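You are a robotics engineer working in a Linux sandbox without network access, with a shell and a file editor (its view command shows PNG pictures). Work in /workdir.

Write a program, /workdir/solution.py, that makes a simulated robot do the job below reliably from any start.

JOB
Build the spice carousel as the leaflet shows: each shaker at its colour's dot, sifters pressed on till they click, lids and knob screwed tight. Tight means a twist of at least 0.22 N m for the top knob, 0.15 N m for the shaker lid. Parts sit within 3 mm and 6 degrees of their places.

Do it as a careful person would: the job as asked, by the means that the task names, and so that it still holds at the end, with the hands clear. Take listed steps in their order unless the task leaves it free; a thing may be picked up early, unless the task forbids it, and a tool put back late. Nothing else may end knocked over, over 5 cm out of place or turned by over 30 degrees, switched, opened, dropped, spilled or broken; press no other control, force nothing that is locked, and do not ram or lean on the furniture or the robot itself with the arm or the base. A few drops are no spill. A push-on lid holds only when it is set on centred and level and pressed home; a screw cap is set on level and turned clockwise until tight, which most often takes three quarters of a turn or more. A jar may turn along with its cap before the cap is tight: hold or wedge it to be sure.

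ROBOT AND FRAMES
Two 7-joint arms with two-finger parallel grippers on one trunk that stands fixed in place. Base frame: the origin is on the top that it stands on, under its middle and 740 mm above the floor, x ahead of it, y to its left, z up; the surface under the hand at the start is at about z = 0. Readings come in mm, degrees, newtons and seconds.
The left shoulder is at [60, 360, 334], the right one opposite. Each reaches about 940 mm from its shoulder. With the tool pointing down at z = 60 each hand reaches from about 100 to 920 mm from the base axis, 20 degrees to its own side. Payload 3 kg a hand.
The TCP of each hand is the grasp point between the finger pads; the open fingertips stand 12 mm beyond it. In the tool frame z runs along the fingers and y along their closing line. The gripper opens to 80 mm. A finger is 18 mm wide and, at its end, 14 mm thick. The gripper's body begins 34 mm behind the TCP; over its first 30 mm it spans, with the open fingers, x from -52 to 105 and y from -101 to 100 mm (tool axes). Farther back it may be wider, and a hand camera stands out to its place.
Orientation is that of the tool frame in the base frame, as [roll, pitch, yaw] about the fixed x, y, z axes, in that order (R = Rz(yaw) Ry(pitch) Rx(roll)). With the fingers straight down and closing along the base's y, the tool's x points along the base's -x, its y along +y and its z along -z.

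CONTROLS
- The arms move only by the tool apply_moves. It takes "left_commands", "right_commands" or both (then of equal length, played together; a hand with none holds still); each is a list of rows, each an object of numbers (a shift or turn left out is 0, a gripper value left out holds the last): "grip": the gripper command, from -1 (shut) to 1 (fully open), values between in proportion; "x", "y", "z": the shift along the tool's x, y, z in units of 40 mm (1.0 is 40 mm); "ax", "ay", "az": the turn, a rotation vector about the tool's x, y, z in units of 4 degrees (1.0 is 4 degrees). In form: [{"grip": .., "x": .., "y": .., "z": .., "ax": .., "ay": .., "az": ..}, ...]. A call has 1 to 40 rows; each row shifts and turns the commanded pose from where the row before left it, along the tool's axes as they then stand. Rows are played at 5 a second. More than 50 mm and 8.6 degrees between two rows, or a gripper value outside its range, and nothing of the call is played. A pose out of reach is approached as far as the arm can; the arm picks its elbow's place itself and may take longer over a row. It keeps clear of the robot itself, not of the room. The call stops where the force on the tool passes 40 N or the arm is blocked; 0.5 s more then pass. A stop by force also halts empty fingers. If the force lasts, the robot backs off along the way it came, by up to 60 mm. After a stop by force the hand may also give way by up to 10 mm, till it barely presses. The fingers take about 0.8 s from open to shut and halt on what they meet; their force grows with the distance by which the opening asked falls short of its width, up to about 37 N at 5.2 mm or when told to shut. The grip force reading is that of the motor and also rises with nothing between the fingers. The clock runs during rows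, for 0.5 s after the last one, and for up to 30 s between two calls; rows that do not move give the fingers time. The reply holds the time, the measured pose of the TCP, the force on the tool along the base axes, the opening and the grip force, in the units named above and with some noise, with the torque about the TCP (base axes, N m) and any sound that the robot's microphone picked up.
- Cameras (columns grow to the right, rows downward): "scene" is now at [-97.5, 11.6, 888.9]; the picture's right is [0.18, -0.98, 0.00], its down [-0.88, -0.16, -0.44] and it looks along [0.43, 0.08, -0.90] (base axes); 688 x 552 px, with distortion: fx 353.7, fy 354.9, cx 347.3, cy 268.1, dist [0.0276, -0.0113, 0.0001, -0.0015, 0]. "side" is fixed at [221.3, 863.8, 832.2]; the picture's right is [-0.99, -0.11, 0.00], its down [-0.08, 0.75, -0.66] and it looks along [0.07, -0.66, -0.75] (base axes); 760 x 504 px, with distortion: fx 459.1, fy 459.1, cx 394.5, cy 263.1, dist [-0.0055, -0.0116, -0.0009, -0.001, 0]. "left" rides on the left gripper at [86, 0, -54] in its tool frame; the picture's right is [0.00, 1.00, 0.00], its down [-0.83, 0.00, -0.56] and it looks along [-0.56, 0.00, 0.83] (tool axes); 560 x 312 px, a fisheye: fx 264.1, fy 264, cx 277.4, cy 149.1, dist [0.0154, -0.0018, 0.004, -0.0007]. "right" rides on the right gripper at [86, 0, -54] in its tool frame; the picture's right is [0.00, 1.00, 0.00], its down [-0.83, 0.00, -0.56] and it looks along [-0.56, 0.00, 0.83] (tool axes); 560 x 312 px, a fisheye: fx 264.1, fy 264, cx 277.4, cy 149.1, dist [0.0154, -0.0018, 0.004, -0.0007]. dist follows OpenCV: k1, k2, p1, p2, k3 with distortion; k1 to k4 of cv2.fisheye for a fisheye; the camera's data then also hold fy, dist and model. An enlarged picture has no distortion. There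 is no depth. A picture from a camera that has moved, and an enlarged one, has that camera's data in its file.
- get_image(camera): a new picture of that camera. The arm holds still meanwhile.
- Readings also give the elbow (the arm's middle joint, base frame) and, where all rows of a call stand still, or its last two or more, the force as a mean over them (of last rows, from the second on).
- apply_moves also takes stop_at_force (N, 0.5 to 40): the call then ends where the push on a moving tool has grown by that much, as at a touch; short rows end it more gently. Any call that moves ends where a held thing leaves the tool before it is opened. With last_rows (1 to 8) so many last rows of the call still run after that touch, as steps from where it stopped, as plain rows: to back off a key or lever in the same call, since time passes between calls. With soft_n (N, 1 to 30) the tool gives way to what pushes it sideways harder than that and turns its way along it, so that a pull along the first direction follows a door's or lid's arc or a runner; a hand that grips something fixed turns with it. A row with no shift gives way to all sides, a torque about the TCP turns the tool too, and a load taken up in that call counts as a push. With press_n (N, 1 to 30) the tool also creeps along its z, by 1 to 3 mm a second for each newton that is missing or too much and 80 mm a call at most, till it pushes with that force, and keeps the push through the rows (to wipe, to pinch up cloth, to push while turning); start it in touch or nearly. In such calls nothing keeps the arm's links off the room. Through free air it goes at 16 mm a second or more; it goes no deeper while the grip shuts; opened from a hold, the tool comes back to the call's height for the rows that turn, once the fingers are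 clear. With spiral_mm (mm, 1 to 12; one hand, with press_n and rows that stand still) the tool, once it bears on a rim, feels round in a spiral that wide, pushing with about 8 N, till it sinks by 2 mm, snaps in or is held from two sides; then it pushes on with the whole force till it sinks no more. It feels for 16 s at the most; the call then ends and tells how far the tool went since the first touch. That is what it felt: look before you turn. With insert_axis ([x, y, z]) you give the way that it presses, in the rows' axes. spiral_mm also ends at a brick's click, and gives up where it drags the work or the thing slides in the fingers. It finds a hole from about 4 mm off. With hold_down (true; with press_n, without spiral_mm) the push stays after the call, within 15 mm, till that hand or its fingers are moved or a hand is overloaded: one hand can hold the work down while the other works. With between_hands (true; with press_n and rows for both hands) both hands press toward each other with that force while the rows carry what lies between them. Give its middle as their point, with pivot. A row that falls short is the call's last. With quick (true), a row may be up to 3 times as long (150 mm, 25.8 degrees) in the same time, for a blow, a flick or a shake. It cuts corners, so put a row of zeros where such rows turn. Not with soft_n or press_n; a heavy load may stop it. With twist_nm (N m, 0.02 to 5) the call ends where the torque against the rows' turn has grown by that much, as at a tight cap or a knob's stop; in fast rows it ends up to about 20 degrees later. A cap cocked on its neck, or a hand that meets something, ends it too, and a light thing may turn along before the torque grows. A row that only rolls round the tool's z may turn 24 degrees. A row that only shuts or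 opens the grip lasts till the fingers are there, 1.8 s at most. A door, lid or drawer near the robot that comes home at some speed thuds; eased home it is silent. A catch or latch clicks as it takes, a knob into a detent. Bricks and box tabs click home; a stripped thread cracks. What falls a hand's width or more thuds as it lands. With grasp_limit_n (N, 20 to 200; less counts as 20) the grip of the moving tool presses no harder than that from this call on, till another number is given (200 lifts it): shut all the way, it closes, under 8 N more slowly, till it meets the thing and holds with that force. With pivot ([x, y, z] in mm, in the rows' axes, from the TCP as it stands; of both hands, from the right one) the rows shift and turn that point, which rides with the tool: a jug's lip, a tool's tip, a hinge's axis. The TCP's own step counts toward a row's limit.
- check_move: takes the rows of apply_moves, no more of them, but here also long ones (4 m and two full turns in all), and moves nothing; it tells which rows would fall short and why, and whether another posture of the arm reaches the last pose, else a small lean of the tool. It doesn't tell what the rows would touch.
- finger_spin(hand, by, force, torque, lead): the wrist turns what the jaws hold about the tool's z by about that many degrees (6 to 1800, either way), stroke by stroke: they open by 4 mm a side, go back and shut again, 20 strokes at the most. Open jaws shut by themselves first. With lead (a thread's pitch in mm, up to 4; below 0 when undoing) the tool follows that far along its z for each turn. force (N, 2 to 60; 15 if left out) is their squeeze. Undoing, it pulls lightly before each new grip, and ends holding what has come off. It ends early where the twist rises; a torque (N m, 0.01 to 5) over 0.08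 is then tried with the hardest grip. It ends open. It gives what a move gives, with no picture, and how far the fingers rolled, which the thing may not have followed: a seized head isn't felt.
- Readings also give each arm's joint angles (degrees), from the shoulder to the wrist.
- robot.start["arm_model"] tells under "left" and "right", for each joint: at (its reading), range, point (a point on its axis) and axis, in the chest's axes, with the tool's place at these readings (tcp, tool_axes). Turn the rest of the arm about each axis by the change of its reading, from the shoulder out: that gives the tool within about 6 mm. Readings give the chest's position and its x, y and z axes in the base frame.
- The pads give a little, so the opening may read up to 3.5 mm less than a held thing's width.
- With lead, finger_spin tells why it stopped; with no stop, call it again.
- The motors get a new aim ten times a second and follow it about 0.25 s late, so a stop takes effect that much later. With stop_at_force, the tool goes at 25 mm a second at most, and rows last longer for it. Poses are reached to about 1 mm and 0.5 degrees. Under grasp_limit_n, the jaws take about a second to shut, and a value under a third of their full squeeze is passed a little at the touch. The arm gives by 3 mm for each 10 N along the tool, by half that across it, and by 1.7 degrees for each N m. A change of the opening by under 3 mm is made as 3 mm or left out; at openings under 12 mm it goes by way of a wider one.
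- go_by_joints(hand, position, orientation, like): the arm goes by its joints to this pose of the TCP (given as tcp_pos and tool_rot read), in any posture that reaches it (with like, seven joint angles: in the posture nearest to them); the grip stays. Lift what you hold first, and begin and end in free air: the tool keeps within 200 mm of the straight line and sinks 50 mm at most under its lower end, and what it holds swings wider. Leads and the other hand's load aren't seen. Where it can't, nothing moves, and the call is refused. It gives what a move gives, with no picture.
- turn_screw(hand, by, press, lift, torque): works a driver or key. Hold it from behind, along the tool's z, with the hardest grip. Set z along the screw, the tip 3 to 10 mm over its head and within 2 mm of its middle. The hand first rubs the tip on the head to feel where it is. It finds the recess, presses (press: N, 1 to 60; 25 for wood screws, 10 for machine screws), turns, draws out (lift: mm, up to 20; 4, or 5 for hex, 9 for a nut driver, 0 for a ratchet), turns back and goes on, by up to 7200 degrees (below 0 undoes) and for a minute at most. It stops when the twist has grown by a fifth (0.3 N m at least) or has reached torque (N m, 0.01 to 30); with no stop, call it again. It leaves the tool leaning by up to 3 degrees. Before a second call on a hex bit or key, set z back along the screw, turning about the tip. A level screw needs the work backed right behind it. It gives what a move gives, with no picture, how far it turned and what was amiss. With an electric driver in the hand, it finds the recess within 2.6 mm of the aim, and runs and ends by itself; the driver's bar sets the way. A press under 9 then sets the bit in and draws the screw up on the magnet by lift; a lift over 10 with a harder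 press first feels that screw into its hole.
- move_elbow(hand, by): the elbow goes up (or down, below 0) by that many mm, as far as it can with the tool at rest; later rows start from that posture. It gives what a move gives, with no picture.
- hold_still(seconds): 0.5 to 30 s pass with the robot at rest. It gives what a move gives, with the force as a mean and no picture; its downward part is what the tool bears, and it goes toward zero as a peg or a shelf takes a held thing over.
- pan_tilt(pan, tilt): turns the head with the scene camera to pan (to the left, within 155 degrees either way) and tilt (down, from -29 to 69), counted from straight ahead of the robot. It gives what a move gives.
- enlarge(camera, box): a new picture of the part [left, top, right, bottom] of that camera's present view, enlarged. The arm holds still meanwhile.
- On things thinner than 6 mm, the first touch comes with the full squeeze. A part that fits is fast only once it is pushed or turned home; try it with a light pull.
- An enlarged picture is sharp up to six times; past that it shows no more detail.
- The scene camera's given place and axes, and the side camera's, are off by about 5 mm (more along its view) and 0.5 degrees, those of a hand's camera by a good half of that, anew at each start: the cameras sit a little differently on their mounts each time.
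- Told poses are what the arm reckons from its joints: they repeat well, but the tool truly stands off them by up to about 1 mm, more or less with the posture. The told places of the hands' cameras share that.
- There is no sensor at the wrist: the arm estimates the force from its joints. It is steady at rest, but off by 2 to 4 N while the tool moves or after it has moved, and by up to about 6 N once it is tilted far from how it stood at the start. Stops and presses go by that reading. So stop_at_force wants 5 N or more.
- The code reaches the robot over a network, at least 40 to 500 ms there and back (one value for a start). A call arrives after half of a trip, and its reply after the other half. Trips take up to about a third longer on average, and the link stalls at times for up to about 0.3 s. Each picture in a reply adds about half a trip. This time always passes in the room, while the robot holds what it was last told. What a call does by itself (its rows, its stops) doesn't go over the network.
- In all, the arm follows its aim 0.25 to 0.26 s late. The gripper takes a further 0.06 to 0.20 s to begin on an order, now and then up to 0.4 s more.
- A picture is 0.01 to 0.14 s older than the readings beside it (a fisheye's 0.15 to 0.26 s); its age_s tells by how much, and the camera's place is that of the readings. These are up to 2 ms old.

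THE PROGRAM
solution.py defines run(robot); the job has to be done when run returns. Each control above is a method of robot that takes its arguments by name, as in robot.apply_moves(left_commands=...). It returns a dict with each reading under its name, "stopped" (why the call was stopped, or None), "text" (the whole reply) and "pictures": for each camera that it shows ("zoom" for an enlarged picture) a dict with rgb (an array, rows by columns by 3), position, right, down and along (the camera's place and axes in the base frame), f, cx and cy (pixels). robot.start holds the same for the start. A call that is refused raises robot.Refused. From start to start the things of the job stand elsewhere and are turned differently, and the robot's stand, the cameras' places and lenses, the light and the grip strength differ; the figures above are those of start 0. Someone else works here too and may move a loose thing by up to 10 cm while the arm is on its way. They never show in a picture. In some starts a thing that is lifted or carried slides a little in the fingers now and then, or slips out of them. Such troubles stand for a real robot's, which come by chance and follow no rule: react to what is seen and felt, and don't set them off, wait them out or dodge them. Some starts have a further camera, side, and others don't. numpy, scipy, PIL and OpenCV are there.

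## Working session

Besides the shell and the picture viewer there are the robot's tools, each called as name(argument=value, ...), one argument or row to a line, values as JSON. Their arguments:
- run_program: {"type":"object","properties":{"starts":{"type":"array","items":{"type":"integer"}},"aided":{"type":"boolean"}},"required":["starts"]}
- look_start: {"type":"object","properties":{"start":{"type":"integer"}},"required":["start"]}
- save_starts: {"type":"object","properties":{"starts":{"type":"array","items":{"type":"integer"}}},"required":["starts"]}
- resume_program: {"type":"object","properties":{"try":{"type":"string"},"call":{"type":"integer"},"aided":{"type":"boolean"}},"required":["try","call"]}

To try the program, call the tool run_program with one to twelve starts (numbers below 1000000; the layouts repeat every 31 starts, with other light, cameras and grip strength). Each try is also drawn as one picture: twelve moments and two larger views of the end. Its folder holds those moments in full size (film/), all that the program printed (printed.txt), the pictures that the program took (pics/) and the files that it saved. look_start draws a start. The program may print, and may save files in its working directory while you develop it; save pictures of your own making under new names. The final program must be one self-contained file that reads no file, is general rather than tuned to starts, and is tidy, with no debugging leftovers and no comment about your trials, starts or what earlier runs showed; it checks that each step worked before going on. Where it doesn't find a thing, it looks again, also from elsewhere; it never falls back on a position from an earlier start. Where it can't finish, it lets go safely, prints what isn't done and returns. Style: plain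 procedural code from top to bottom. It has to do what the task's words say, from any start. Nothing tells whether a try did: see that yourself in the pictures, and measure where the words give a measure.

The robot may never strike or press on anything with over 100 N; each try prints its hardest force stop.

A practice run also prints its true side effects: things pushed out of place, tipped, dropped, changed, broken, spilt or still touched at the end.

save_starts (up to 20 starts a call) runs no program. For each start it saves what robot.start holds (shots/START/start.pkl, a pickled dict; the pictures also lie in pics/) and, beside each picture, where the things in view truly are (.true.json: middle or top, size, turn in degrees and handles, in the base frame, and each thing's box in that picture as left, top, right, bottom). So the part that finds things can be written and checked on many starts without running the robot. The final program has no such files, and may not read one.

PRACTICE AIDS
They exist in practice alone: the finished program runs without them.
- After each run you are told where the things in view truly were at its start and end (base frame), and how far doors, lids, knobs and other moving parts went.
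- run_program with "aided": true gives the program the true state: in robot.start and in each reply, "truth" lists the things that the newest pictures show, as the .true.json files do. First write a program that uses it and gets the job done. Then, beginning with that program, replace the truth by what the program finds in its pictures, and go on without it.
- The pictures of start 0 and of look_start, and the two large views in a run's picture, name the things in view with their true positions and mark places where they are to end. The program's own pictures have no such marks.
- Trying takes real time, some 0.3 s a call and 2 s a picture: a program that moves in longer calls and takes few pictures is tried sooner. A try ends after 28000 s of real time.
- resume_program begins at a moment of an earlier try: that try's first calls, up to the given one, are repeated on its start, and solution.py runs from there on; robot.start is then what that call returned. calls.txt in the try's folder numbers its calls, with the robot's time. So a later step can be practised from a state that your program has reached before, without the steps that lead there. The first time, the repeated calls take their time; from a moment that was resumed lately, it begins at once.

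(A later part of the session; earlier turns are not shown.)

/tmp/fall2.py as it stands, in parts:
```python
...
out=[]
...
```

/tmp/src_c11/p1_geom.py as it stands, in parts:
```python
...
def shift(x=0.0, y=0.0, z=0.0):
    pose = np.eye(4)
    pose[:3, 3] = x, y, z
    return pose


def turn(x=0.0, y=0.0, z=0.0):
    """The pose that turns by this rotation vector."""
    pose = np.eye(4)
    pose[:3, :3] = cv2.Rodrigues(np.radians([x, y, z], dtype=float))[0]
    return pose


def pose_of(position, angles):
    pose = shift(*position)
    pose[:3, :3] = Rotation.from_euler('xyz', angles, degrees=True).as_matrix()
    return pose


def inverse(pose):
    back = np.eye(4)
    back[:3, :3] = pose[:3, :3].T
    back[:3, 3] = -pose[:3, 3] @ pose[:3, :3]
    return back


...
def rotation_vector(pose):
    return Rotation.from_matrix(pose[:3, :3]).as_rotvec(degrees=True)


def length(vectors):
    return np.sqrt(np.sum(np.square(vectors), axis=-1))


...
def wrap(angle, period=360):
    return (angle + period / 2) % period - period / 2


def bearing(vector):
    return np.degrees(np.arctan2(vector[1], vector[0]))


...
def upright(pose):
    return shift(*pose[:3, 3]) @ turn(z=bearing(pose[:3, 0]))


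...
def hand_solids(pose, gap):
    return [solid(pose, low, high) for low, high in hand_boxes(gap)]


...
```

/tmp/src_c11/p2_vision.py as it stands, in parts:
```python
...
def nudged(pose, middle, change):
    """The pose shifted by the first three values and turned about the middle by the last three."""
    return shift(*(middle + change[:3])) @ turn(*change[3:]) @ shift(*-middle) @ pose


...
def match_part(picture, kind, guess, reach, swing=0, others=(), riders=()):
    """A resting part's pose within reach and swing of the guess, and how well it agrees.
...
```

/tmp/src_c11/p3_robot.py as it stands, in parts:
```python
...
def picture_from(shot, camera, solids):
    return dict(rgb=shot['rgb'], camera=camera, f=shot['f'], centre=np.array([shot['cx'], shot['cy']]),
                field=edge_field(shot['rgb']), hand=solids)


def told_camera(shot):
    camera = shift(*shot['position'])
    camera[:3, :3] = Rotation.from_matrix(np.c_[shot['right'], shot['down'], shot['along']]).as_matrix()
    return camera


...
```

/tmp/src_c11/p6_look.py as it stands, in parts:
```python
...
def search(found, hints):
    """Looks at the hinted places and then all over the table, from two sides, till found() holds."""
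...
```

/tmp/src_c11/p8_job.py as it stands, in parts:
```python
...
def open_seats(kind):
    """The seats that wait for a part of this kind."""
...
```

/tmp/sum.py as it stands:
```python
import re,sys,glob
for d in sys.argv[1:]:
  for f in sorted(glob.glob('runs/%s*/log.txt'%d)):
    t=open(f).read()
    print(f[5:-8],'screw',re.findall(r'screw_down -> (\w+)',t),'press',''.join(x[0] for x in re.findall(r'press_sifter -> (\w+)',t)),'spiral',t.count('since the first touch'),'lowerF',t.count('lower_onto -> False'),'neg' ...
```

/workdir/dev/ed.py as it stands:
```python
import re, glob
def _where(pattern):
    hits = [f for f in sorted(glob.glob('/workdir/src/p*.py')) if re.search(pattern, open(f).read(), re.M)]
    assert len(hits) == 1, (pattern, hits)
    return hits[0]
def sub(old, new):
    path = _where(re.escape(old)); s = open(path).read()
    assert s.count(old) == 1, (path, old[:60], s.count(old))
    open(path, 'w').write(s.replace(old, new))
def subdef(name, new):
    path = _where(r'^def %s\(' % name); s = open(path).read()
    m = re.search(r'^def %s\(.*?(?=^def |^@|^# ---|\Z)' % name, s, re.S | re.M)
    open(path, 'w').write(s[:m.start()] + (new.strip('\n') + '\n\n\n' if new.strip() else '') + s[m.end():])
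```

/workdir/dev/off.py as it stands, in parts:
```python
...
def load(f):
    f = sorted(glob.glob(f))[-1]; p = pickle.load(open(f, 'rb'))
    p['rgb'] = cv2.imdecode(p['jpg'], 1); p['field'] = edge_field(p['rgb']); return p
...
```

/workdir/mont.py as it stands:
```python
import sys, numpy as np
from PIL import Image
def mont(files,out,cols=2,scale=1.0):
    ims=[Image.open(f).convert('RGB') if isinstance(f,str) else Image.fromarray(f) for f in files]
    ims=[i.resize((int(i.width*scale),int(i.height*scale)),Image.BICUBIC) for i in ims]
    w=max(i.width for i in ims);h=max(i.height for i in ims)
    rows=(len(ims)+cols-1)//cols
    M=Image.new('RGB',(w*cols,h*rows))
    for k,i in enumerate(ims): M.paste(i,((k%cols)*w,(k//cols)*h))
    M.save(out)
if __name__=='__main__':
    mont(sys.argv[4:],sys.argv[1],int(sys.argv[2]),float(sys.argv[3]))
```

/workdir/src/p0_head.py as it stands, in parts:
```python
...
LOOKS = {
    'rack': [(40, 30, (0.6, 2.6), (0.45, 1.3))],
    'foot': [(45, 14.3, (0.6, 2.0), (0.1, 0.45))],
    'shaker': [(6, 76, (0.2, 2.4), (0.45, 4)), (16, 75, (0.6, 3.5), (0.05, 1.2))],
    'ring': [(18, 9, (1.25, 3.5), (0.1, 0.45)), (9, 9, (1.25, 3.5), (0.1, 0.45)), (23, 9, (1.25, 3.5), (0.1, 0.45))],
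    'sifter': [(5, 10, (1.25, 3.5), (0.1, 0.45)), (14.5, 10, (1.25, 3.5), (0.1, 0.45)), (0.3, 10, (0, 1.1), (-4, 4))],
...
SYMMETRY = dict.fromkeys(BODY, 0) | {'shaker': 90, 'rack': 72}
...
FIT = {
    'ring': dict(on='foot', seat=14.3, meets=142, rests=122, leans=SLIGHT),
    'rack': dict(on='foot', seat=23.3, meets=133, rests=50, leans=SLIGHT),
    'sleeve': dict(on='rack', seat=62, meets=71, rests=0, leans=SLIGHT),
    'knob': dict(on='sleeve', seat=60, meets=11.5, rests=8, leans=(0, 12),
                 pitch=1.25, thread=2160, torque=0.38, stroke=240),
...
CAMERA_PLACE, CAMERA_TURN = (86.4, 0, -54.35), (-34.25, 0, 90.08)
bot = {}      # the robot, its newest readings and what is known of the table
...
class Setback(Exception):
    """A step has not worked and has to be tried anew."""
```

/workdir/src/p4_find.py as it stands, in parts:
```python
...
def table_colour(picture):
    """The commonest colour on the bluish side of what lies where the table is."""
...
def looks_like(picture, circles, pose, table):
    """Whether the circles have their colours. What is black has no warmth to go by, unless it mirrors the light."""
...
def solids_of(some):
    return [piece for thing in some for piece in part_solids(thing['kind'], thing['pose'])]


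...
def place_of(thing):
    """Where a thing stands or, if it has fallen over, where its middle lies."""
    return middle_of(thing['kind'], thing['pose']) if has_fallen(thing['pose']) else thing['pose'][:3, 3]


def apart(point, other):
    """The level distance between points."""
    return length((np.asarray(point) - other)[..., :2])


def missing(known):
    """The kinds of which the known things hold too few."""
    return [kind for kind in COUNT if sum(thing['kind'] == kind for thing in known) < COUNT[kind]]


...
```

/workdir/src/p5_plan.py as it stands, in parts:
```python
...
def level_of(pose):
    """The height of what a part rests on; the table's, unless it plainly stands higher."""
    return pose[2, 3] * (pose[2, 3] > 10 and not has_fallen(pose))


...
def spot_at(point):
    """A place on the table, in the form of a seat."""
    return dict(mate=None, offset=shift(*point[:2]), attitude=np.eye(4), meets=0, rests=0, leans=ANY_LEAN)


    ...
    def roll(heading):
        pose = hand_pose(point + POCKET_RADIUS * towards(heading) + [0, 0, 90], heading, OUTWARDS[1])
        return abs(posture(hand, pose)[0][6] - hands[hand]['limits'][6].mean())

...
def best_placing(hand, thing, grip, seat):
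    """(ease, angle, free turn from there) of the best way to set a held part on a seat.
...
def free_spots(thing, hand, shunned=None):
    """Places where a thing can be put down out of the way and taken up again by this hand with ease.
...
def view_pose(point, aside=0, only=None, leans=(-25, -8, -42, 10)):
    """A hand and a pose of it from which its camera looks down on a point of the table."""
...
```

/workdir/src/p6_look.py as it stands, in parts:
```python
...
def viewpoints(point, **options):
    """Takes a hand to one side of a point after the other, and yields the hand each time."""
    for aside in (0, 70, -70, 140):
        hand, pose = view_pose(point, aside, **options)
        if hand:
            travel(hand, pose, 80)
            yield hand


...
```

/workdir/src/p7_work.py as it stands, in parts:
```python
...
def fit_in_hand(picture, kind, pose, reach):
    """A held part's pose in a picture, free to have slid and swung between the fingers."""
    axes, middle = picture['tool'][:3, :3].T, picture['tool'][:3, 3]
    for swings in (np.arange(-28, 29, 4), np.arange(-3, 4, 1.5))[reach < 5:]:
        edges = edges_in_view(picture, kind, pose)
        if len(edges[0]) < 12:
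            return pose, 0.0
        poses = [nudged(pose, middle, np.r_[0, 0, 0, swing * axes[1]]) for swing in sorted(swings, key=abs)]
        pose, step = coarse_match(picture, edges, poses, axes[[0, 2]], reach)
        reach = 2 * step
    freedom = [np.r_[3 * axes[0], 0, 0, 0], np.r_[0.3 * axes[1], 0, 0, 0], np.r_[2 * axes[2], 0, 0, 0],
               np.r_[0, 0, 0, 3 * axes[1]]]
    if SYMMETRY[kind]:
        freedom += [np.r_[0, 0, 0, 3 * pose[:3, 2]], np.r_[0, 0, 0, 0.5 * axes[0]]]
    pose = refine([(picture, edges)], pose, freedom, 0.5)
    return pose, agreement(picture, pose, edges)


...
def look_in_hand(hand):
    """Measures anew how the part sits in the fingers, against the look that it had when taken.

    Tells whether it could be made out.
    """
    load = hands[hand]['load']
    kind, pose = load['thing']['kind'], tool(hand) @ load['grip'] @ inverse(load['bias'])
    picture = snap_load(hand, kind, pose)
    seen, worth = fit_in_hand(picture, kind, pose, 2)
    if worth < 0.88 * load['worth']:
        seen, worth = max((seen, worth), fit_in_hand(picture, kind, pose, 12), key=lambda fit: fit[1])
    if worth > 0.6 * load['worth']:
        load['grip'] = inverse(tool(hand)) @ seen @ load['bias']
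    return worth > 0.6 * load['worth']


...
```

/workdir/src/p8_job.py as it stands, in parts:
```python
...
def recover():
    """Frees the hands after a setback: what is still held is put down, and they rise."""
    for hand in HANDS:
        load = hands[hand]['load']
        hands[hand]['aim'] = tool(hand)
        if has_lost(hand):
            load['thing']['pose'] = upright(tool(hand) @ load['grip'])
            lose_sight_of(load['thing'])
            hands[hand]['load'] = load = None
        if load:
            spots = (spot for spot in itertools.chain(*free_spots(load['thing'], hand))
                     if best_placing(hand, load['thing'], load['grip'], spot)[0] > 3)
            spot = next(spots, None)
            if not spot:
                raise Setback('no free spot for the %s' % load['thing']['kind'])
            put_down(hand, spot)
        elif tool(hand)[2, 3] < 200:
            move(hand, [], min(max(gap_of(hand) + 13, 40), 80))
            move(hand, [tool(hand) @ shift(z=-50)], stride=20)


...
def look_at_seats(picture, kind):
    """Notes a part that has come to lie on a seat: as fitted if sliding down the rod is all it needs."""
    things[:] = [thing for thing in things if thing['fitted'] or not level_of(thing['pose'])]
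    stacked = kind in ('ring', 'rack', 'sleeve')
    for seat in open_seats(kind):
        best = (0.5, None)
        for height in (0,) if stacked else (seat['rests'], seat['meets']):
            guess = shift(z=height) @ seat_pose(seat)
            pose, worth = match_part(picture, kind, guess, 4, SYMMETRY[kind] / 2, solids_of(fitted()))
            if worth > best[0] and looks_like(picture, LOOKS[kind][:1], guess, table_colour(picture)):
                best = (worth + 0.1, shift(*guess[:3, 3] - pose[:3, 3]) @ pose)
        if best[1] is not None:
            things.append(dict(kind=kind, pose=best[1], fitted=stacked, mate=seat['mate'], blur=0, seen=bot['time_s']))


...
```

View /workdir/v/a.png

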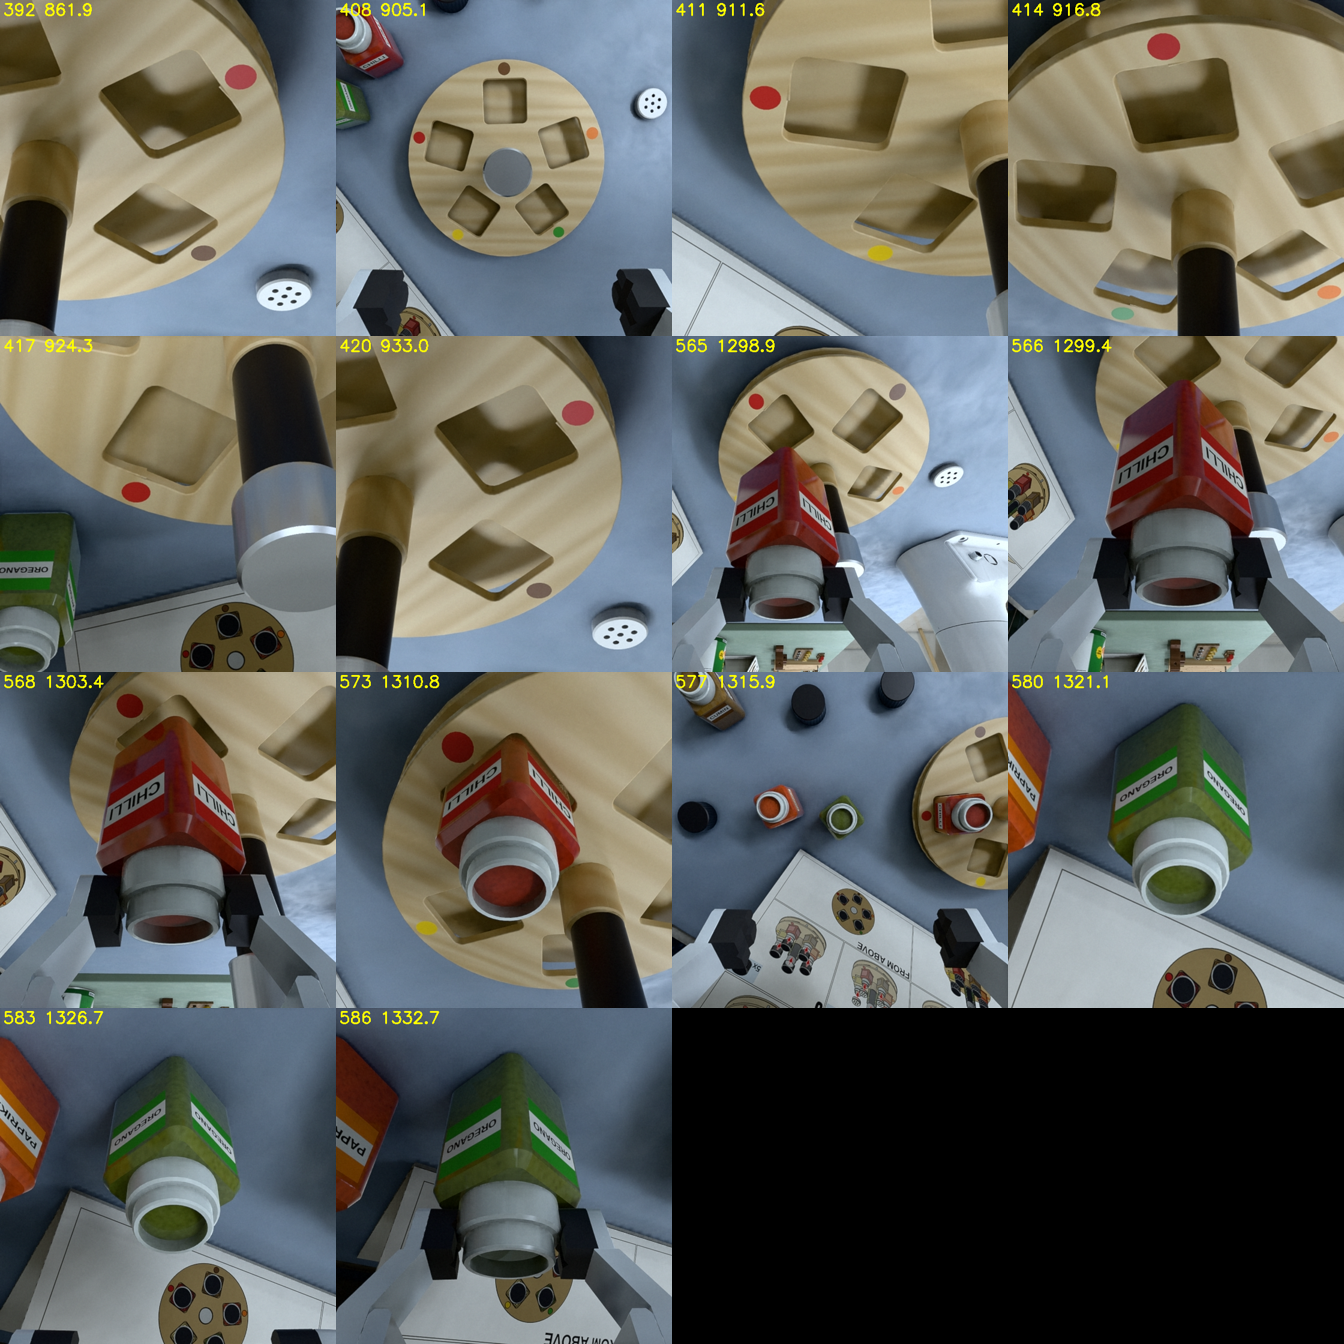

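```bash
cd /workdir && cat > /tmp/seats.py <<'E'
exec(open('/workdir/dev/off.py').read())
import re
rows=[]
for f in sorted(glob.glob('runs/0[234]*/log.txt'))[int(sys.argv[1])::2]:
    L=open(f).read().splitlines(); seen=0
    for i,l in enumerate(L):
        if 'find_carousel' in l and seen<5:
            m=next((re.search(r'locate -> e(\d+) (rack|foot).* w (0\.[5-9])',x) for x in L[i+1:i+4] if 'locate' in x),None)
            if not m: continue
            try: p=load(f[:-7]+'e%s_*.pkl'%m.group(1))
            except Exception: continue
            if 'others' not in p: continue
            seen+=1
            kind,pose=p['items'][0]; ch=upright(pose@inverse(p['guess'])); ch[2,3]=0
            pose=pose.copy(); pose[2,3]=p['guess'][2,3]
            parts=[dict(kind=kind,pose=pose)]+[dict(kind=k,pose=ch@P) for k,P in p['others'] if apart(P[:3,3],p['guess'][:3,3])<70 and (P[2,3]>10 or k=='foot')]
            table=table_colour(p)
            def has(k,pt): return [t for t in parts if t['kind']==k and apart(t['pose'][:3,3],pt)<10]
            def test(k,guess,real,skip=None):
                ps,w=match_part(p,k,guess,4,SYMMETRY[k]/2,solids_of(t for t in parts if t is not skip))
                rows.append((k,real,round(w,2),[int(looks_like(p,[c],guess,table)) for c in LOOKS[k]],[int(looks_like(p,[c],ps,table)) for c in LOOKS[k]],f[5:-8],m.group(1)))
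            if kind=='rack' and has('knob',pose[:3,3]):
                for n in range(5):
                    seat=pose@turn(z=72*n)@shift(66.1,0,6); pt=seat[:3,3]
                    for k,dz in(('shaker',0),('sifter',75.5),('lid',64.5)):
                        if not has(k,pt):
                            for h in {FIT[k]['rests'],FIT[k]['meets']}: test(k,shift(z=dz+h)@seat,0)
                            if k!='shaker': b={'sifter':'shaker','lid':'sifter'}[k]; test(b,has(b,pt)[0]['pose'],1,has(b,pt)[0])
                            break
                    else: test('lid',has('lid',pt)[0]['pose'],1,has('lid',pt)[0])
            pt=pose[:3,3]; prev=None
            for k,z in(('ring',14.3),('rack',23.3),('sleeve',85.3),('knob',145.3)):
                if not has(k,pt):
                    for h in ({FIT[k]['rests'],FIT[k]['meets']} if k=='knob' else {0}): test(k,shift(*pt[:2],z+h),0)
                    break
                prev=k
            if prev and prev!=kind: test(prev,has(prev,pt)[0]['pose'],1,has(prev,pt)[0])
pickle.dump(rows,open('/tmp/seats%s.pkl'%sys.argv[1],'wb'))
E
export OMP_NUM_THREADS=1; (timeout 550 python3 /tmp/seats.py 0 & timeout 550 python3 /tmp/seats.py 1; wait); cat > /tmp/seats_r.py <<'E'
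import pickle,numpy as np,collections
rows=pickle.load(open('/tmp/seats0.pkl','rb'))+pickle.load(open('/tmp/seats1.pkl','rb'))
for k in ('ring','rack','sleeve','knob','shaker','sifter','lid'):
  for real in (0,1):
    R=[r for r in rows if r[0]==k and r[1]==real]
    if not R: continue
    w=np.array([r[2] for r in R]); print(k,'real' if real else 'none',len(R),np.percentile(w,[0,5,50,95,100]).round(2),dict(collections.Counter(''.join(map(str,r[4])) for r in R if r[2]>0.45)))
    for r in (sorted(R,key=lambda r:r[2])[:2] if real else sorted([r for r in R if r[3][0]],key=lambda r:-r[2])[:3]): print('     ',r[2:])
E
python3 /tmp/seats_r.py
```

```text
ring none 9 [0.04 0.04 0.06 0.09 0.09] {}
ring real 3 [0.83 0.83 0.85 0.85 0.85] {'111': 2, '101': 1}
      (0.83, [1, 0, 1], [1, 0, 1], '028_start7', '072')
      (0.85, [1, 1, 1], [1, 1, 1], '026_start3', '069')
rack none 3 [0.04 0.04 0.04 0.05 0.05] {}
sleeve none 15 [0.38 0.39 0.41 0.55 0.79] {'10': 1}
      (0.79, [1, 0], [1, 0], '031_start9', '075')
sleeve real 3 [0.2  0.2  0.2  0.31 0.32] {}
      (0.2, [1, 0], [1, 0], '026_start13', '091')
      (0.2, [1, 0], [1, 0], '026_start13', '091')
knob none 6 [0.67 0.68 0.69 0.7  0.7 ] {'111': 6}
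      (0.7, [1, 1, 1], [1, 1, 1], '026_start13', '091')
      (0.7, [1, 1, 1], [1, 1, 1], '026_start13', '091')
      (0.69, [1, 1, 1], [1, 1, 1], '026_start13', '091')
knob real 88 [0.61 0.67 0.72 0.77 0.79] {'111': 88}
      (0.61, [1, 1, 1], [1, 1, 1], '030_start9', '098')
      (0.65, [1, 1, 1], [1, 1, 1], '028_start2', '249')
shaker none 610 [0.1  0.16 0.26 0.4  0.8 ] {'11': 12}
      (0.8, [1, 1], [1, 1], '031_start9', '120')
      (0.77, [1, 1], [1, 1], '031_start9', '095')
      (0.63, [1, 1], [1, 1], '031_start9', '095')
shaker real 66 [0.5  0.53 0.73 0.8  0.8 ] {'11': 61, '01': 5}
      (0.5, [0, 1], [0, 1], '023_start3', '148')
      (0.5, [0, 1], [0, 1], '023_start0', '209')
sifter none 132 [0.52 0.59 0.74 0.82 0.89] {'011': 37, '001': 71, '111': 9, '010': 6, '000': 8, '110': 1}
      (0.89, [1, 1, 0], [1, 1, 1], '023_start0', '209')
      (0.89, [1, 1, 0], [1, 1, 1], '023_start0', '209')
      (0.8, [1, 1, 1], [1, 1, 1], '023_start3', '203')
sifter real 55 [0.77 0.8  0.85 0.88 0.89] {'111': 55}
      (0.77, [1, 1, 1], [1, 1, 1], '028_start13', '166')
      (0.78, [1, 1, 1], [1, 1, 1], '028_start13', '171')
lid none 110 [0.23 0.27 0.45 0.63 0.67] {'01': 13, '00': 35, '11': 2, '10': 3}
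      (0.49, [1, 0], [1, 0], '026_start0', '198')
      (0.4, [1, 1], [1, 0], '028_start4', '147')
      (0.39, [1, 1], [0, 1], '035_start13', '175')
lid real 14 [0.79 0.79 0.83 0.86 0.86] {'11': 14}
      (0.79, [1, 1], [1, 1], '034_start0', '215')
      (0.79, [1, 1], [1, 1], '036_start37', '223')
```

```bash
cd /workdir && python3 - <<'E'
exec(open('/workdir/dev/ed.py').read())
sub('''    """A held part's pose in a picture, free to have slid and swung between the fingers."""
    axes, middle = picture['tool'][:3, :3].T, picture['tool'][:3, 3]
    for swings in (np.arange(-28, 29, 4), np.arange(-3, 4, 1.5))[reach < 5:]:
''','''    """A held part's pose in a picture, free to have slid, swung and spun between the fingers."""
    axes, middle = picture['tool'][:3, :3].T, picture['tool'][:3, 3]
    wide = [(np.arange(-28, 29, 4), [0]), ([0], np.arange(SYMMETRY[kind] + 1) - SYMMETRY[kind] / 2)]
    for swings, spins in wide * (reach > 5) + [(np.arange(-3, 4, 1.5), [0])]:
''')
sub('''        poses = [nudged(pose, middle, np.r_[0, 0, 0, swing * axes[1]]) for swing in sorted(swings, key=abs)]
''','''        poses = [nudged(pose, middle, np.r_[0, 0, 0, swing * axes[1]]) @ turn(z=spin)
                 for swing in sorted(swings, key=abs) for spin in spins]
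''')
sub('''    for aside in (0, 70, -70, 140):
        hand, pose = view_pose(point, aside, **options)''','''    for aside in np.roll((0, 70, -70, 140), -(bot['attempt'] // 2)):
        hand, pose = view_pose(point, aside, **options)''')
sub('''    """Notes a part that has come to lie on a seat: as fitted if sliding down the rod is all it needs."""''',
'''    """Notes a missing part that has come to lie on a seat: as fitted if sliding down the rod is all it needs."""''')
sub('''    for seat in open_seats(kind):
        best = (0.5, None)
''','''    for seat in open_seats(kind) if kind in missing(things) else ():
        best = (0.55, None)
''')
sub('''            spots = (spot for spot in itertools.chain(*free_spots(load['thing'], hand))
                     if best_placing(hand, load['thing'], load['grip'], spot)[0] > 3)
            spot = next(spots, None)
''','''            thing = load['thing']
            spots = itertools.chain(*free_spots(thing, hand), [spot_at(place_of(thing))] * (not level_of(thing['pose'])))
            spot = next((spot for spot in spots if best_placing(hand, thing, load['grip'], spot)[0] > 3), None)
''')
sub("raise Setback('no free spot for the %s' % load['thing']['kind'])","raise Setback('no free spot for the %s' % thing['kind'])")
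E
cat > /tmp/held.py <<'E'
exec(open('/workdir/dev/off.py').read())
def pic(n):
    j=json.load(open('runs/041_start17/pics/%d_zoom.json'%n)); j['rgb']=cv2.imread('runs/041_start17/pics/%d_zoom.png'%n)[...,::-1].copy()
    C=told_camera(j); T=C@inverse(pose_of(CAMERA_PLACE,CAMERA_TURN)); return dict(picture_from(j,C,hand_solids(T,29.5)),tool=T)
p=pic(413); T=p['tool']; pose,w=fit_in_hand(p,'rack',shift(*T[:2,3]),12); print(w,pose[:3,3],bearing(pose[:3,0])); grip=inverse(T)@pose
p=pic(419); g=p['tool']@grip; t=time.time(); pose,w=fit_in_hand(p,'rack',g,12); print(w,fit_in_hand(p,'rack',g,2)[1],rotation_vector(inverse(g)@pose),time.time()-t)
rng=np.random.default_rng(0)
for kind in ('rack','shaker'):
    fs=sorted(glob.glob('runs/0[34]*/e*_held%s.pkl'%kind)); out=[]
    for f in rng.choice(fs,40):
        p=load(f); P=p['items'][0][1]; w0=fit_in_hand(p,kind,P,2)[1]
        spin,sw=rng.uniform(-30,30),rng.choice([0,rng.uniform(-12,12)]); ax=p['tool'][:3,:3].T
        g=shift(*rng.uniform(-4,4,2)@ax[[0,2]])@nudged(P,p['tool'][:3,3],np.r_[0,0,0,sw*ax[1]])@turn(z=spin)
        Q,w=fit_in_hand(p,kind,g,12); d=inverse(P)@Q
        out.append((round(w/w0,2),round(length(d[:3,3]),1),round(wrap(bearing(d[:3,0]),SYMMETRY[kind]),1),round(spin),round(sw)))
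    print(kind,[tuple(map(float,o)) for o in out if o[0]<0.9 or o[1]>1 or abs(o[2])>1.5])
E
OMP_NUM_THREADS=1 python3 /tmp/held.py
```

```text
0.2390408565303531 [398.46 611.74  20.07] -29.346707768968223
0.3416759308232369 0.2208240604828307 [-6.31  2.78  8.62] 0.2147836685180664
rack [(2.05, 0.4, -13.6, 2.0, 0.0), (0.99, 0.2, -5.3, -3.0, 10.0), (1.01, 0.4, -3.1, -30.0, 0.0)]
shaker [(0.87, 0.7, 4.8, 25.0, -9.0), (0.55, 3.8, 20.7, 28.0, 0.0), (0.8, 0.9, -6.9, -22.0, 5.0), (0.58, 5.1, 15.7, 22.0, 0.0), (0.58, 5.0, 20.2, 15.0, -10.0)]
```

```bash
cd /workdir && python3 - <<'E'
exec(open('/workdir/dev/ed.py').read())
sub('''    if worth < 0.88 * load['worth']:
        seen, worth = max((seen, worth), fit_in_hand(picture, kind, pose, 12), key=lambda fit: fit[1])
''','''    for spin in sorted({SYMMETRY[kind] * sixths / 6 for sixths in range(-2, 3)}, key=abs):
        if worth < 0.88 * load['worth']:
            seen, worth = max((seen, worth), fit_in_hand(picture, kind, pose @ turn(z=spin), 12), key=lambda fit: fit[1])
''')
E
cat > /tmp/rk.py <<'E'
import re,glob
for f in sorted(glob.glob('runs/0[34]*/log.txt')):
    t=re.findall(r'fit_in_hand -> e\d+ rack reach (\d+) shift \[.*?\] turn \[(.*?)\] w ([\d.]+)',open(f).read())
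    s=' '.join('%s:%.0f/%s'%(r,float(x.split()[2]),w) for r,x,w in t)
    if '12:' in s: print(f[5:-8],s)
E
python3 /tmp/rk.py; awk 'length>121 {print FILENAME": "$0}' src/*.py; dev/mk
```

```text
034_start9 3:0/0.78 2:1/0.34 12:-2/0.33 2:0/0.15 12:0/0.36 3:0/0.70 2:3/0.75 2:2/0.75
035_start13 3:-0/0.70 2:-5/0.73 2:-1/0.48 12:-1/0.48
035_start15 3:0/0.74 2:5/0.51 12:5/0.49 2:3/0.76
040_start68 3:0/0.67 2:5/0.48 12:5/0.49 2:4/0.47 12:4/0.47
src/p8_job.py:         plan = plan_carry(thing, [seat for seat in seats if apart(seat_pose(seat)[:3, 3], place_of(thing)) < 10] or seats)
2223 lines
```

run_program(
  starts=[17,47,48,78],
)

```text
start 17: the program ran to its end; ended at 2335 s after 1304 calls; force stops 0; side effects: none; picture: runs/042_start17/film.png
truly, at the start (base frame, mm): carousel foot middle [387.0, 280.0, 79.0], turned 40.0 degrees; glide ring middle [203.0, 262.0, 5.0], turned 47.0 degrees; jar rack middle [422.0, 632.0, 31.0], turned 173.0 degrees; handle sleeve middle [256.0, 188.0, 30.0], turned 162.0 degrees; cumin shaker middle [424.0, -144.0, 42.0], turned -79.0 degrees; chilli shaker middle [415.0, 139.0, 42.0], turned -180.0 degrees; garlic shaker middle [498.0, -144.0, 42.0], turned 49.0 degrees; oregano shaker middle [475.0, 45.0, 42.0], turned -106.0 degrees; paprika shaker middle [551.0, -19.0, 42.0], turned 94.0 degrees; top knob middle [398.0, 461.0, 12.0], turned 106.0 degrees; sifter middle [280.0, -8.0, 5.0], turned 146.0 degrees; shaker lid middle [310.0, 79.0, 12.0], turned 65.0 degrees; sifter middle [95.0, 98.0, 5.0], turned 23.0 degrees; shaker lid middle [369.0, 4.0, 12.0], turned -103.0 degrees; sifter middle [162.0, 26.0, 5.0], turned -162.0 degrees; shaker lid middle [382.0, -66.0, 12.0], turned -100.0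 degrees
truly, at the end (base frame, mm): carousel foot middle [359.0, 139.0, 79.0], turned 39.0 degrees; glide ring middle [360.0, 139.0, 18.0], turned 44.0 degrees; jar rack middle [359.0, 139.0, 54.0], turned -40.0 degrees; handle sleeve middle [359.0, 139.0, 115.0], turned 106.0 degrees; cumin shaker middle [317.0, 87.0, 70.0], turned -41.0 degrees; chilli shaker middle [394.0, 83.0, 70.0], turned -149.0 degrees; garlic shaker middle [423.0, 155.0, 70.0], turned -168.0 degrees; oregano shaker middle [364.0, 206.0, 70.0], turned 175.0 degrees; paprika shaker middle [297.0, 164.0, 70.0], turned 67.0 degrees; top knob middle [359.0, 139.0, 157.0], turned 109.0 degrees; sifter middle [297.0, 164.0, 110.0], turned 155.0 degrees; shaker lid middle [394.0, 83.0, 106.0], turned 65.0 degrees; sifter middle [364.0, 206.0, 110.0], turned 11.0 degrees; shaker lid middle [297.0, 164.0, 105.0], turned -156.0 degrees; sifter middle [394.0, 83.0, 110.0], turned 128.0 degrees; shaker lid middle [423.0, 155.0, 105.0], turned 3.0 degrees
737 s: the right arm finds no way
1134 s: the fingers have missed the shaker

start 47: the program ran to its end; ended at 2553 s after 1217 calls; force stops 0; side effects: none; picture: runs/042_start47/film.png
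truly, at the start (base frame, mm): carousel foot middle [349.0, 106.0, 79.0], turned -88.0 degrees; glide ring middle [213.0, 205.0, 5.0], turned -52.0 degrees; jar rack middle [333.0, 519.0, 31.0], turned 120.0 degrees; handle sleeve middle [320.0, 221.0, 30.0], turned -48.0 degrees; cumin shaker middle [455.0, -269.0, 42.0], turned 155.0 degrees; chilli shaker middle [410.0, -83.0, 42.0], turned -7.0 degrees; garlic shaker middle [476.0, -376.0, 42.0], turned -98.0 degrees; oregano shaker middle [479.0, -54.0, 42.0], turned -107.0 degrees; paprika shaker middle [517.0, -128.0, 42.0], turned -121.0 degrees; top knob middle [394.0, 313.0, 12.0], turned 18.0 degrees; sifter middle [229.0, 100.0, 5.0], turned -97.0 degrees; shaker lid middle [341.0, -22.0, 12.0], turned -96.0 degrees; sifter middle [131.0, -14.0, 5.0], turned 37.0 degrees; shaker lid middle [300.0, -96.0, 12.0], turned -93.0 degrees; sifter middle [210.0, -56.0, 5.0], turned -61.0 degrees; shaker lid middle [386.0, -175.0, 12.0], turned 120.0 degrees
truly, at the end (base frame, mm): carousel foot middle [350.0, 106.0, 79.0], turned -91.0 degrees; glide ring middle [351.0, 106.0, 18.0], turned -57.0 degrees; jar rack middle [350.0, 106.0, 54.0], turned -33.0 degrees; handle sleeve middle [350.0, 106.0, 115.0], turned -28.0 degrees; cumin shaker middle [315.0, 50.0, 70.0], turned -124.0 degrees; chilli shaker middle [391.0, 54.0, 70.0], turned 37.0 degrees; garlic shaker middle [411.0, 130.0, 70.0], turned 110.0 degrees; oregano shaker middle [346.0, 172.0, 70.0], turned 91.0 degrees; paprika shaker middle [286.0, 124.0, 70.0], turned -106.0 degrees; top knob middle [350.0, 106.0, 157.0], turned -160.0 degrees; sifter middle [315.0, 50.0, 110.0], turned 128.0 degrees; shaker lid middle [286.0, 124.0, 105.0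], turned 90.0 degrees; sifter middle [391.0, 54.0, 110.0], turned 61.0 degrees; shaker lid middle [391.0, 54.0, 106.0], turned 174.0 degrees; sifter middle [346.0, 172.0, 110.0], turned -20.0 degrees; shaker lid middle [315.0, 50.0, 105.0], turned -155.0 degrees
264 s: the fingers have missed the lid

start 48: the program ran to its end; ended at 2519 s after 1295 calls; force stops 1, the hardest at 40 N; side effects: none; picture: runs/042_start48/film.png
truly, at the start (base frame, mm): carousel foot middle [387.0, 280.0, 79.0], turned 40.0 degrees; glide ring middle [203.0, 262.0, 5.0], turned 47.0 degrees; jar rack middle [422.0, 632.0, 31.0], turned 173.0 degrees; handle sleeve middle [256.0, 188.0, 30.0], turned 162.0 degrees; cumin shaker middle [424.0, -144.0, 42.0], turned -79.0 degrees; chilli shaker middle [415.0, 139.0, 42.0], turned -180.0 degrees; garlic shaker middle [498.0, -144.0, 42.0], turned 49.0 degrees; oregano shaker middle [475.0, 45.0, 42.0], turned -106.0 degrees; paprika shaker middle [551.0, -19.0, 42.0], turned 94.0 degrees; top knob middle [398.0, 461.0, 12.0], turned 106.0 degrees; sifter middle [280.0, -8.0, 5.0], turned 146.0 degrees; shaker lid middle [310.0, 79.0, 12.0], turned 65.0 degrees; sifter middle [95.0, 98.0, 5.0], turned 23.0 degrees; shaker lid middle [369.0, 4.0, 12.0], turned -103.0 degrees; sifter middle [162.0, 26.0, 5.0], turned -162.0 degrees; shaker lid middle [382.0, -66.0, 12.0], turned -100.0 degrees
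truly, at the end (base frame, mm): carousel foot middle [360.0, 141.0, 79.0], turned 39.0 degrees; glide ring middle [360.0, 141.0, 18.0], turned 44.0 degrees; jar rack middle [361.0, 141.0, 54.0], turned -31.0 degrees; handle sleeve middle [360.0, 141.0, 115.0], turned -87.0 degrees; cumin shaker middle [327.0, 84.0, 70.0], turned -33.0 degrees; chilli shaker middle [403.0, 91.0, 70.0], turned -51.0 degrees; garlic shaker middle [421.0, 166.0, 70.0], turned -158.0 degrees; oregano shaker middle [354.0, 207.0, 70.0], turned 93.0 degrees; paprika shaker middle [296.0, 157.0, 70.0], turned 76.0 degrees; top knob middle [360.0, 141.0, 157.0], turned 118.0 degrees; sifter middle [403.0, 91.0, 110.0], turned 68.0 degrees; shaker lid middle [296.0, 157.0, 105.0], turned 160.0 degrees; sifter middle [354.0, 207.0, 110.0], turned 18.0 degrees; shaker lid middle [354.0, 207.0, 105.0], turned 70.0 degrees; sifter middle [296.0, 157.0, 110.0], turned -96.0 degrees; shaker lid middle [403.0, 91.0, 106.0], turned -62.0 degrees
428 s: the fingers have missed the lid
824 s: the right arm finds no way

start 78: the program ran to its end; ended at 2186 s after 1192 calls; force stops 0; side effects: none; picture: runs/042_start78/film.png
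truly, at the start (base frame, mm): carousel foot middle [349.0, 106.0, 79.0], turned -88.0 degrees; glide ring middle [213.0, 205.0, 5.0], turned -52.0 degrees; jar rack middle [333.0, 519.0, 31.0], turned 120.0 degrees; handle sleeve middle [320.0, 221.0, 30.0], turned -48.0 degrees; cumin shaker middle [455.0, -269.0, 42.0], turned 155.0 degrees; chilli shaker middle [410.0, -83.0, 42.0], turned -7.0 degrees; garlic shaker middle [476.0, -376.0, 42.0], turned -98.0 degrees; oregano shaker middle [479.0, -54.0, 42.0], turned -107.0 degrees; paprika shaker middle [517.0, -128.0, 42.0], turned -121.0 degrees; top knob middle [394.0, 313.0, 12.0], turned 18.0 degrees; sifter middle [229.0, 100.0, 5.0], turned -97.0 degrees; shaker lid middle [341.0, -22.0, 12.0], turned -96.0 degrees; sifter middle [131.0, -14.0, 5.0], turned 37.0 degrees; shaker lid middle [300.0, -96.0, 12.0], turned -93.0 degrees; sifter middle [210.0, -56.0, 5.0], turned -61.0 degrees; shaker lid middle [386.0, -175.0, 12.0], turned 120.0 degrees
truly, at the end (base frame, mm): carousel foot middle [349.0, 106.0, 79.0], turned -88.0 degrees; glide ring middle [350.0, 106.0, 18.0], turned -55.0 degrees; jar rack middle [349.0, 106.0, 54.0], turned -31.0 degrees; handle sleeve middle [349.0, 106.0, 115.0], turned -26.0 degrees; cumin shaker middle [314.0, 50.0, 70.0], turned -122.0 degrees; chilli shaker middle [392.0, 55.0, 70.0], turned 129.0 degrees; garlic shaker middle [409.0, 131.0, 70.0], turned 112.0 degrees; oregano shaker middle [343.0, 172.0, 70.0], turned 93.0 degrees; paprika shaker middle [285.0, 121.0, 70.0], turned -105.0 degrees; top knob middle [349.0, 106.0, 157.0], turned -159.0 degrees; sifter middle [314.0, 50.0, 110.0], turned 132.0 degrees; shaker lid middle [285.0, 121.0,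 105.0], turned 80.0 degrees; sifter middle [392.0, 55.0, 110.0], turned -73.0 degrees; shaker lid middle [392.0, 55.0, 106.0], turned 176.0 degrees; sifter middle [343.0, 172.0, 110.0], turned -20.0 degrees; shaker lid middle [314.0, 50.0, 105.0], turned -51.0 degrees
1270 s: the fingers have missed the sifter
1375 s: the left hand has not got where it should
```

```bash
cd /workdir; python3 /tmp/sum.py 042; for s in 17 47 48 78; do echo "== $s"; grep 'rack reach' runs/042_start$s/log.txt | cut -c1-130; grep -v 'twist ->' runs/042_start$s/log.txt | cut -c1-190 | grep -B3 -A5 'have missed' | grep -v 'read_dots\|recover\|find_car\|next_part'; done; grep -v 'twist ->' runs/042_start78/log.txt | cut -c1-230 | grep -B9 -A9 'has not got'; grep -B6 -A6 -i '40 N\|force on the tool pass' runs/042_start48/log.txt | cut -c1-230 | head -20
```

```text
042_start17 screw ['2400', '600', '600', '560', '600', '600'] press TTTTT spiral 0 lowerF 0 neg 0 cpu ['245']
042_start47 screw ['2400', '560', '700', '600', '600', '600'] press TTTTT spiral 0 lowerF 0 neg 0 cpu ['194']
042_start48 screw ['2400', '600', '600', '600', '600', '550'] press TTTTT spiral 0 lowerF 0 neg 1 cpu ['255']
042_start78 screw ['2400', '560', '600', '600', '630', '600'] press TTTTT spiral 0 lowerF 0 neg 0 cpu ['180']
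== 17
 814.9 c395   fit_in_hand -> e096 rack reach 3 shift [ 0.1 -0.   0.1] turn [ 0.1 -0.3  0.1] w 0.73
 825.0 c401   fit_in_hand -> e097 rack reach 2 shift [0.6 0.1 1.8] turn [-0.1  1.6 -0.5] w 0.41
 825.0 c401   fit_in_hand -> e098 rack reach 12 shift [0.6 0.1 1.8] turn [ -0.2   1.4 -12.4] w 0.78
 827.4 c403   fit_in_hand -> e099 rack reach 2 shift [0.1 0.  0.2] turn [0.  0.1 0. ] w 0.76
1123.2 c535   plan_carry -> shaker [459.9 -41.   -0.5] ('right', '(459.9 -41.0 78.2 h219.7 l12.0)', '(394.7 83.5 29.3 y-56.7 t0.0)')
1123.2 c535  take right shaker
1128.4 c538   locate -> e121 shaker (460.4 -40.0 -0.0 y0.5 t0.0) was (459.9 -41.0 -0.5 y-0.3 t0.0) w 0.79
1133.7 c540   !! take Setback('the fingers have missed the shaker')
1141.1 c546   locate -> e122 rack (358.7 138.4 21.8 y15.2 t0.0) was (358.5 138.8 23.3 y15.3 t0.0) w 0.90
== 47
 620.5 c260   fit_in_hand -> e065 rack reach 3 shift [-0.   0.1  0.7] turn [0.1 0.1 0. ] w 0.80
 631.7 c266   fit_in_hand -> e066 rack reach 2 shift [-0.5 -0.3  0.7] turn [ 0.2 -0.1 -0.1] w 0.76
 634.9 c268   fit_in_hand -> e067 rack reach 2 shift [-0.2  0.   0. ] turn [-0.  -0.1 -0. ] w 0.76
 241.7 c117   plan_carry -> lid [340.5 -22.6   0.8] ('right', '(340.5 -22.6 22.0 h-80.0 l-0.0)', '(600.0 -220.0 0.0 y0.0 t0.0)')
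 241.7 c117   take right lid
 257.7 c120    locate -> e035 lid (340.6 -21.8 -0.1 y0.0 t0.0) was (340.5 -22.6 0.8 y0.0 t0.0) w 0.78
 263.9 c122    !! take Setback('the fingers have missed the lid')
 272.9 c128  lose_sight_of lid [340.6 -21.8  -0. ]
 272.9 c128  take_in -> e036 foot(349,104) shaker(410,-84) ring(212,204) sifter(228,98) knob(393,310) lid(419,7) sleeve(460,240) | 20 loose
 283.0 c131  take_in -> e037 foot(349,104) shaker(409,-84) shaker(479,-55) shaker(517,-129) sifter(228,98) lid(418,7) | 20 loose
 283.0 c131  set_aside lid (418.0 6.7 0.9 y0.0 t0.0)
== 48
 909.8 c404   fit_in_hand -> e096 rack reach 3 shift [ 0.2 -0.2  0.2] turn [-0.1 -0.2 -0. ] w 0.71
 920.4 c410   fit_in_hand -> e097 rack reach 2 shift [ 0.6 -0.2  0.3] turn [ 0.1  1.1 -3. ] w 0.74
 923.1 c412   fit_in_hand -> e098 rack reach 2 shift [-0.1 -0.1  0.2] turn [-0.1 -0.  -0.4] w 0.76
 411.1 c188   plan_carry -> lid [309.4  78.2   1.1] ('right', '(309.4 78.2 22.0 h240.0 l-0.0)', '(180.0 100.0 0.0 y0.0 t0.0)')
 411.1 c188   take right lid
 422.6 c191    locate -> e051 lid (309.8 79.4 -0.5 y0.0 t0.0) was (309.4 78.2 1.1 y0.0 t0.0) w 0.77
 428.4 c193    !! take Setback('the fingers have missed the lid')
 436.9 c199  lose_sight_of lid [309.8  79.4  -0. ]
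 436.9 c199  take_in -> e052 foot(387,278) ring(202,262) lid(331,149) lid(368,4) | 20 loose
 447.8 c202  take_in -> e053 foot(387,278) ring(202,262) sifter(278,-8) sifter(94,99) lid(331,149) lid(368,4) | 20 loose
 447.8 c202  set_aside lid (331.2 148.8 1.3 y0.0 t0.0)
== 78
 497.2 c242   fit_in_hand -> e062 rack reach 3 shift [-0.2 -0.1  1.1] turn [ 0.  -0.2 -0. ] w 0.81
 506.5 c248   fit_in_hand -> e063 rack reach 2 shift [-0.3 -0.3 -0. ] turn [-0.  0. -0.] w 0.79
 509.0 c250   fit_in_hand -> e064 rack reach 2 shift [-0.1 -0.  -0.1] turn [-0.  -0.1 -0. ] w 0.78
1249.9 c632   plan_carry -> sifter [ 113.4 -198.     0.1] ('left', '(113.4 -198.0 16.4 h50.0 l28.0)', '(284.9 119.8 104.8 y167.7 t0.0)')
1249.9 c632  take left sifter
1264.8 c637   locate -> e153 sifter (113.4 -197.6 -0.3 y0.0 t0.0) was (113.4 -198.0 0.1 y0.0 t0.0) w 0.82
1270.2 c639   !! take Setback('the fingers have missed the sifter')
1288.6 c649   locate -> e154 rack (348.6 105.0 22.6 y24.0 t0.0) was (349.4 105.3 23.3 y23.6 t0.0) w 0.72
1302.5 c656   lose_sight_of sifter [ 113.4 -197.6   -0. ]
1357.9 c685   fit_in_hand -> e165 sifter reach 2 shift [-0.1 -0.   0.1] turn [-0. -0. -0.] w 0.67
1357.9 c685   fit_in_hand -> e166 sifter reach 12 shift [-0.2 -0.   0.2] turn [-0. -0. -0.] w 0.67
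1357.9 c685   lower_onto -> True over 3.1 (284.1 120.4 124.3 h117.9 l28.2) F[0.7, -2.8, 1.1] M[0.41, 0.14, 0.19] gap 34.8
1357.9 c685  bring -> stroke 0 over 3.1 off [-0.2 -0.1] (284.1 120.4 124.3 h117.9 l28.2) F[0.7, -2.8, 1.1] M[0.41, 0.14, 0.19] gap 34.8 J [  41.   -6.   15.  162.  135.    6. -139.]
1369.7 c695    .  ['heard: snap'] (285.7 117.2 129.2 h117.9 l28.3) F [1.0, -1.4, 14.5] M [0.37, 0.28, 0.12] gap 0.0
1373.4 c697  press_sifter -> True
1373.4 c698  locate -> e167 sifter (284.2 118.9 104.5 y168.2 t0.0) was (285.0 119.0 104.5 y168.2 t0.0) w 0.72
1373.4 c698  next_part =========== sifter
1374.8 c699     .  ['left hand out of reach, approached as far as the arm can: row 1 (row 1: joint 4 at its end (1 is at the shoulder); short by 5.0 mm and 0.0 degrees)'] (286.5 116.4 188.2 h118.1 l28.1) F [0.7, -2.6, 0.6] M [0.37
1374.8 c699   !! travel Setback('the left hand has not got where it should')
1374.8 c699  recover 
1376.7 c701     .  ['left hand out of reach, approached as far as the arm can: row 1 (row 1: joint 4 at its end (1 is at the shoulder); short by 16.0 mm and 0.0 degrees)'] (286.6 115.7 189.0 h118.2 l28.1) F [0.7, -2.4, 0.0] M [0.3
1376.7 c701  find_carousel 
1388.6 c708   locate -> e168 rack (348.9 104.9 22.4 y24.0 t0.0) was (348.7 104.5 23.3 y23.4 t0.0) w 0.73
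1388.6 c708  next_part =========== sifter
1393.3 c711   take_in -> e169 sifter(294,-343) lid(350,-427) lid(315,-257) lid(385,-175) | 6 loose
1393.3 c711   plan_carry -> sifter [ 294.  -343.1    0.5] ('right', '(294.0 -343.1 16.4 h40.0 l28.0)', '(409.3 132.1 104.8 y24.5 t0.0)')
1393.3 c711  take right sifter
1407.7 c714   locate -> e170 sifter (294.4 -342.9 -0.3 y0.0 t0.0) was (294.0 -343.1 0.5 y0.0 t0.0) w 0.79
 579.5 c256   take right sifter
 601.2 c265    locate -> e064 sifter (94.5 98.2 -0.4 y0.0 t0.0) was (94.2 97.7 0.4 y0.0 t0.0) w 0.77
 607.1 c268    fit_in_hand -> e065 sifter reach 3 shift [-0.6  0.2  0.6] turn [-0.   0.1  0. ] w 0.77
 607.1 c268   take -> (94.7 97.7 15.5 h199.9 l-24.8) F[1.0, 0.3, 0.3] M[0.34, 0.15, 0.05] gap 35.2
 609.3 c269   put_down right [ 240. -180.]
 615.8 c273    fit_in_hand -> e066 sifter reach 2 shift [-0.2 -0.  -0.1] turn [ 0.  -0.4 -0. ] w 0.69
 624.0 c275      . row 5 (right hand): the force on the tool passed its limit at 40 N (the readings are from after the stop)  (240.2 -180.3 15.4 h229.6 l-24.9) F [0.5, 0.2, -1.0] M [0.25, 0.11, 0.0] gap 35.2
 633.1 c281  take_in -> e067 foot(387,278) ring(202,262) lid(185,122) | 20 loose
 644.5 c284  take_in -> e068 ring(202,260) sifter(277,-9) sifter(237,-180) sifter(173,-99) sifter(160,25) lid(334,-141) lid(185,120) lid(317,-62) sleeve(199,-20) | 20 loose
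 644.5 c284  set_aside sifter (160.0 25.4 0.4 y0.0 t0.0)
 644.5 c284   plan_carry -> sifter [160.   25.4   0.4] ('right', '(160.4 26.4 16.6 h250.0 l-35.0)', '(240.0 -60.0 0.0 y0.0 t0.0)')
 644.5 c284   take right sifter
 663.4 c287    locate -> e069 sifter (161.3 25.9 -0.7 y0.0 t0.0) was (160.0 25.4 0.4 y0.0 t0.0) w 0.78
```

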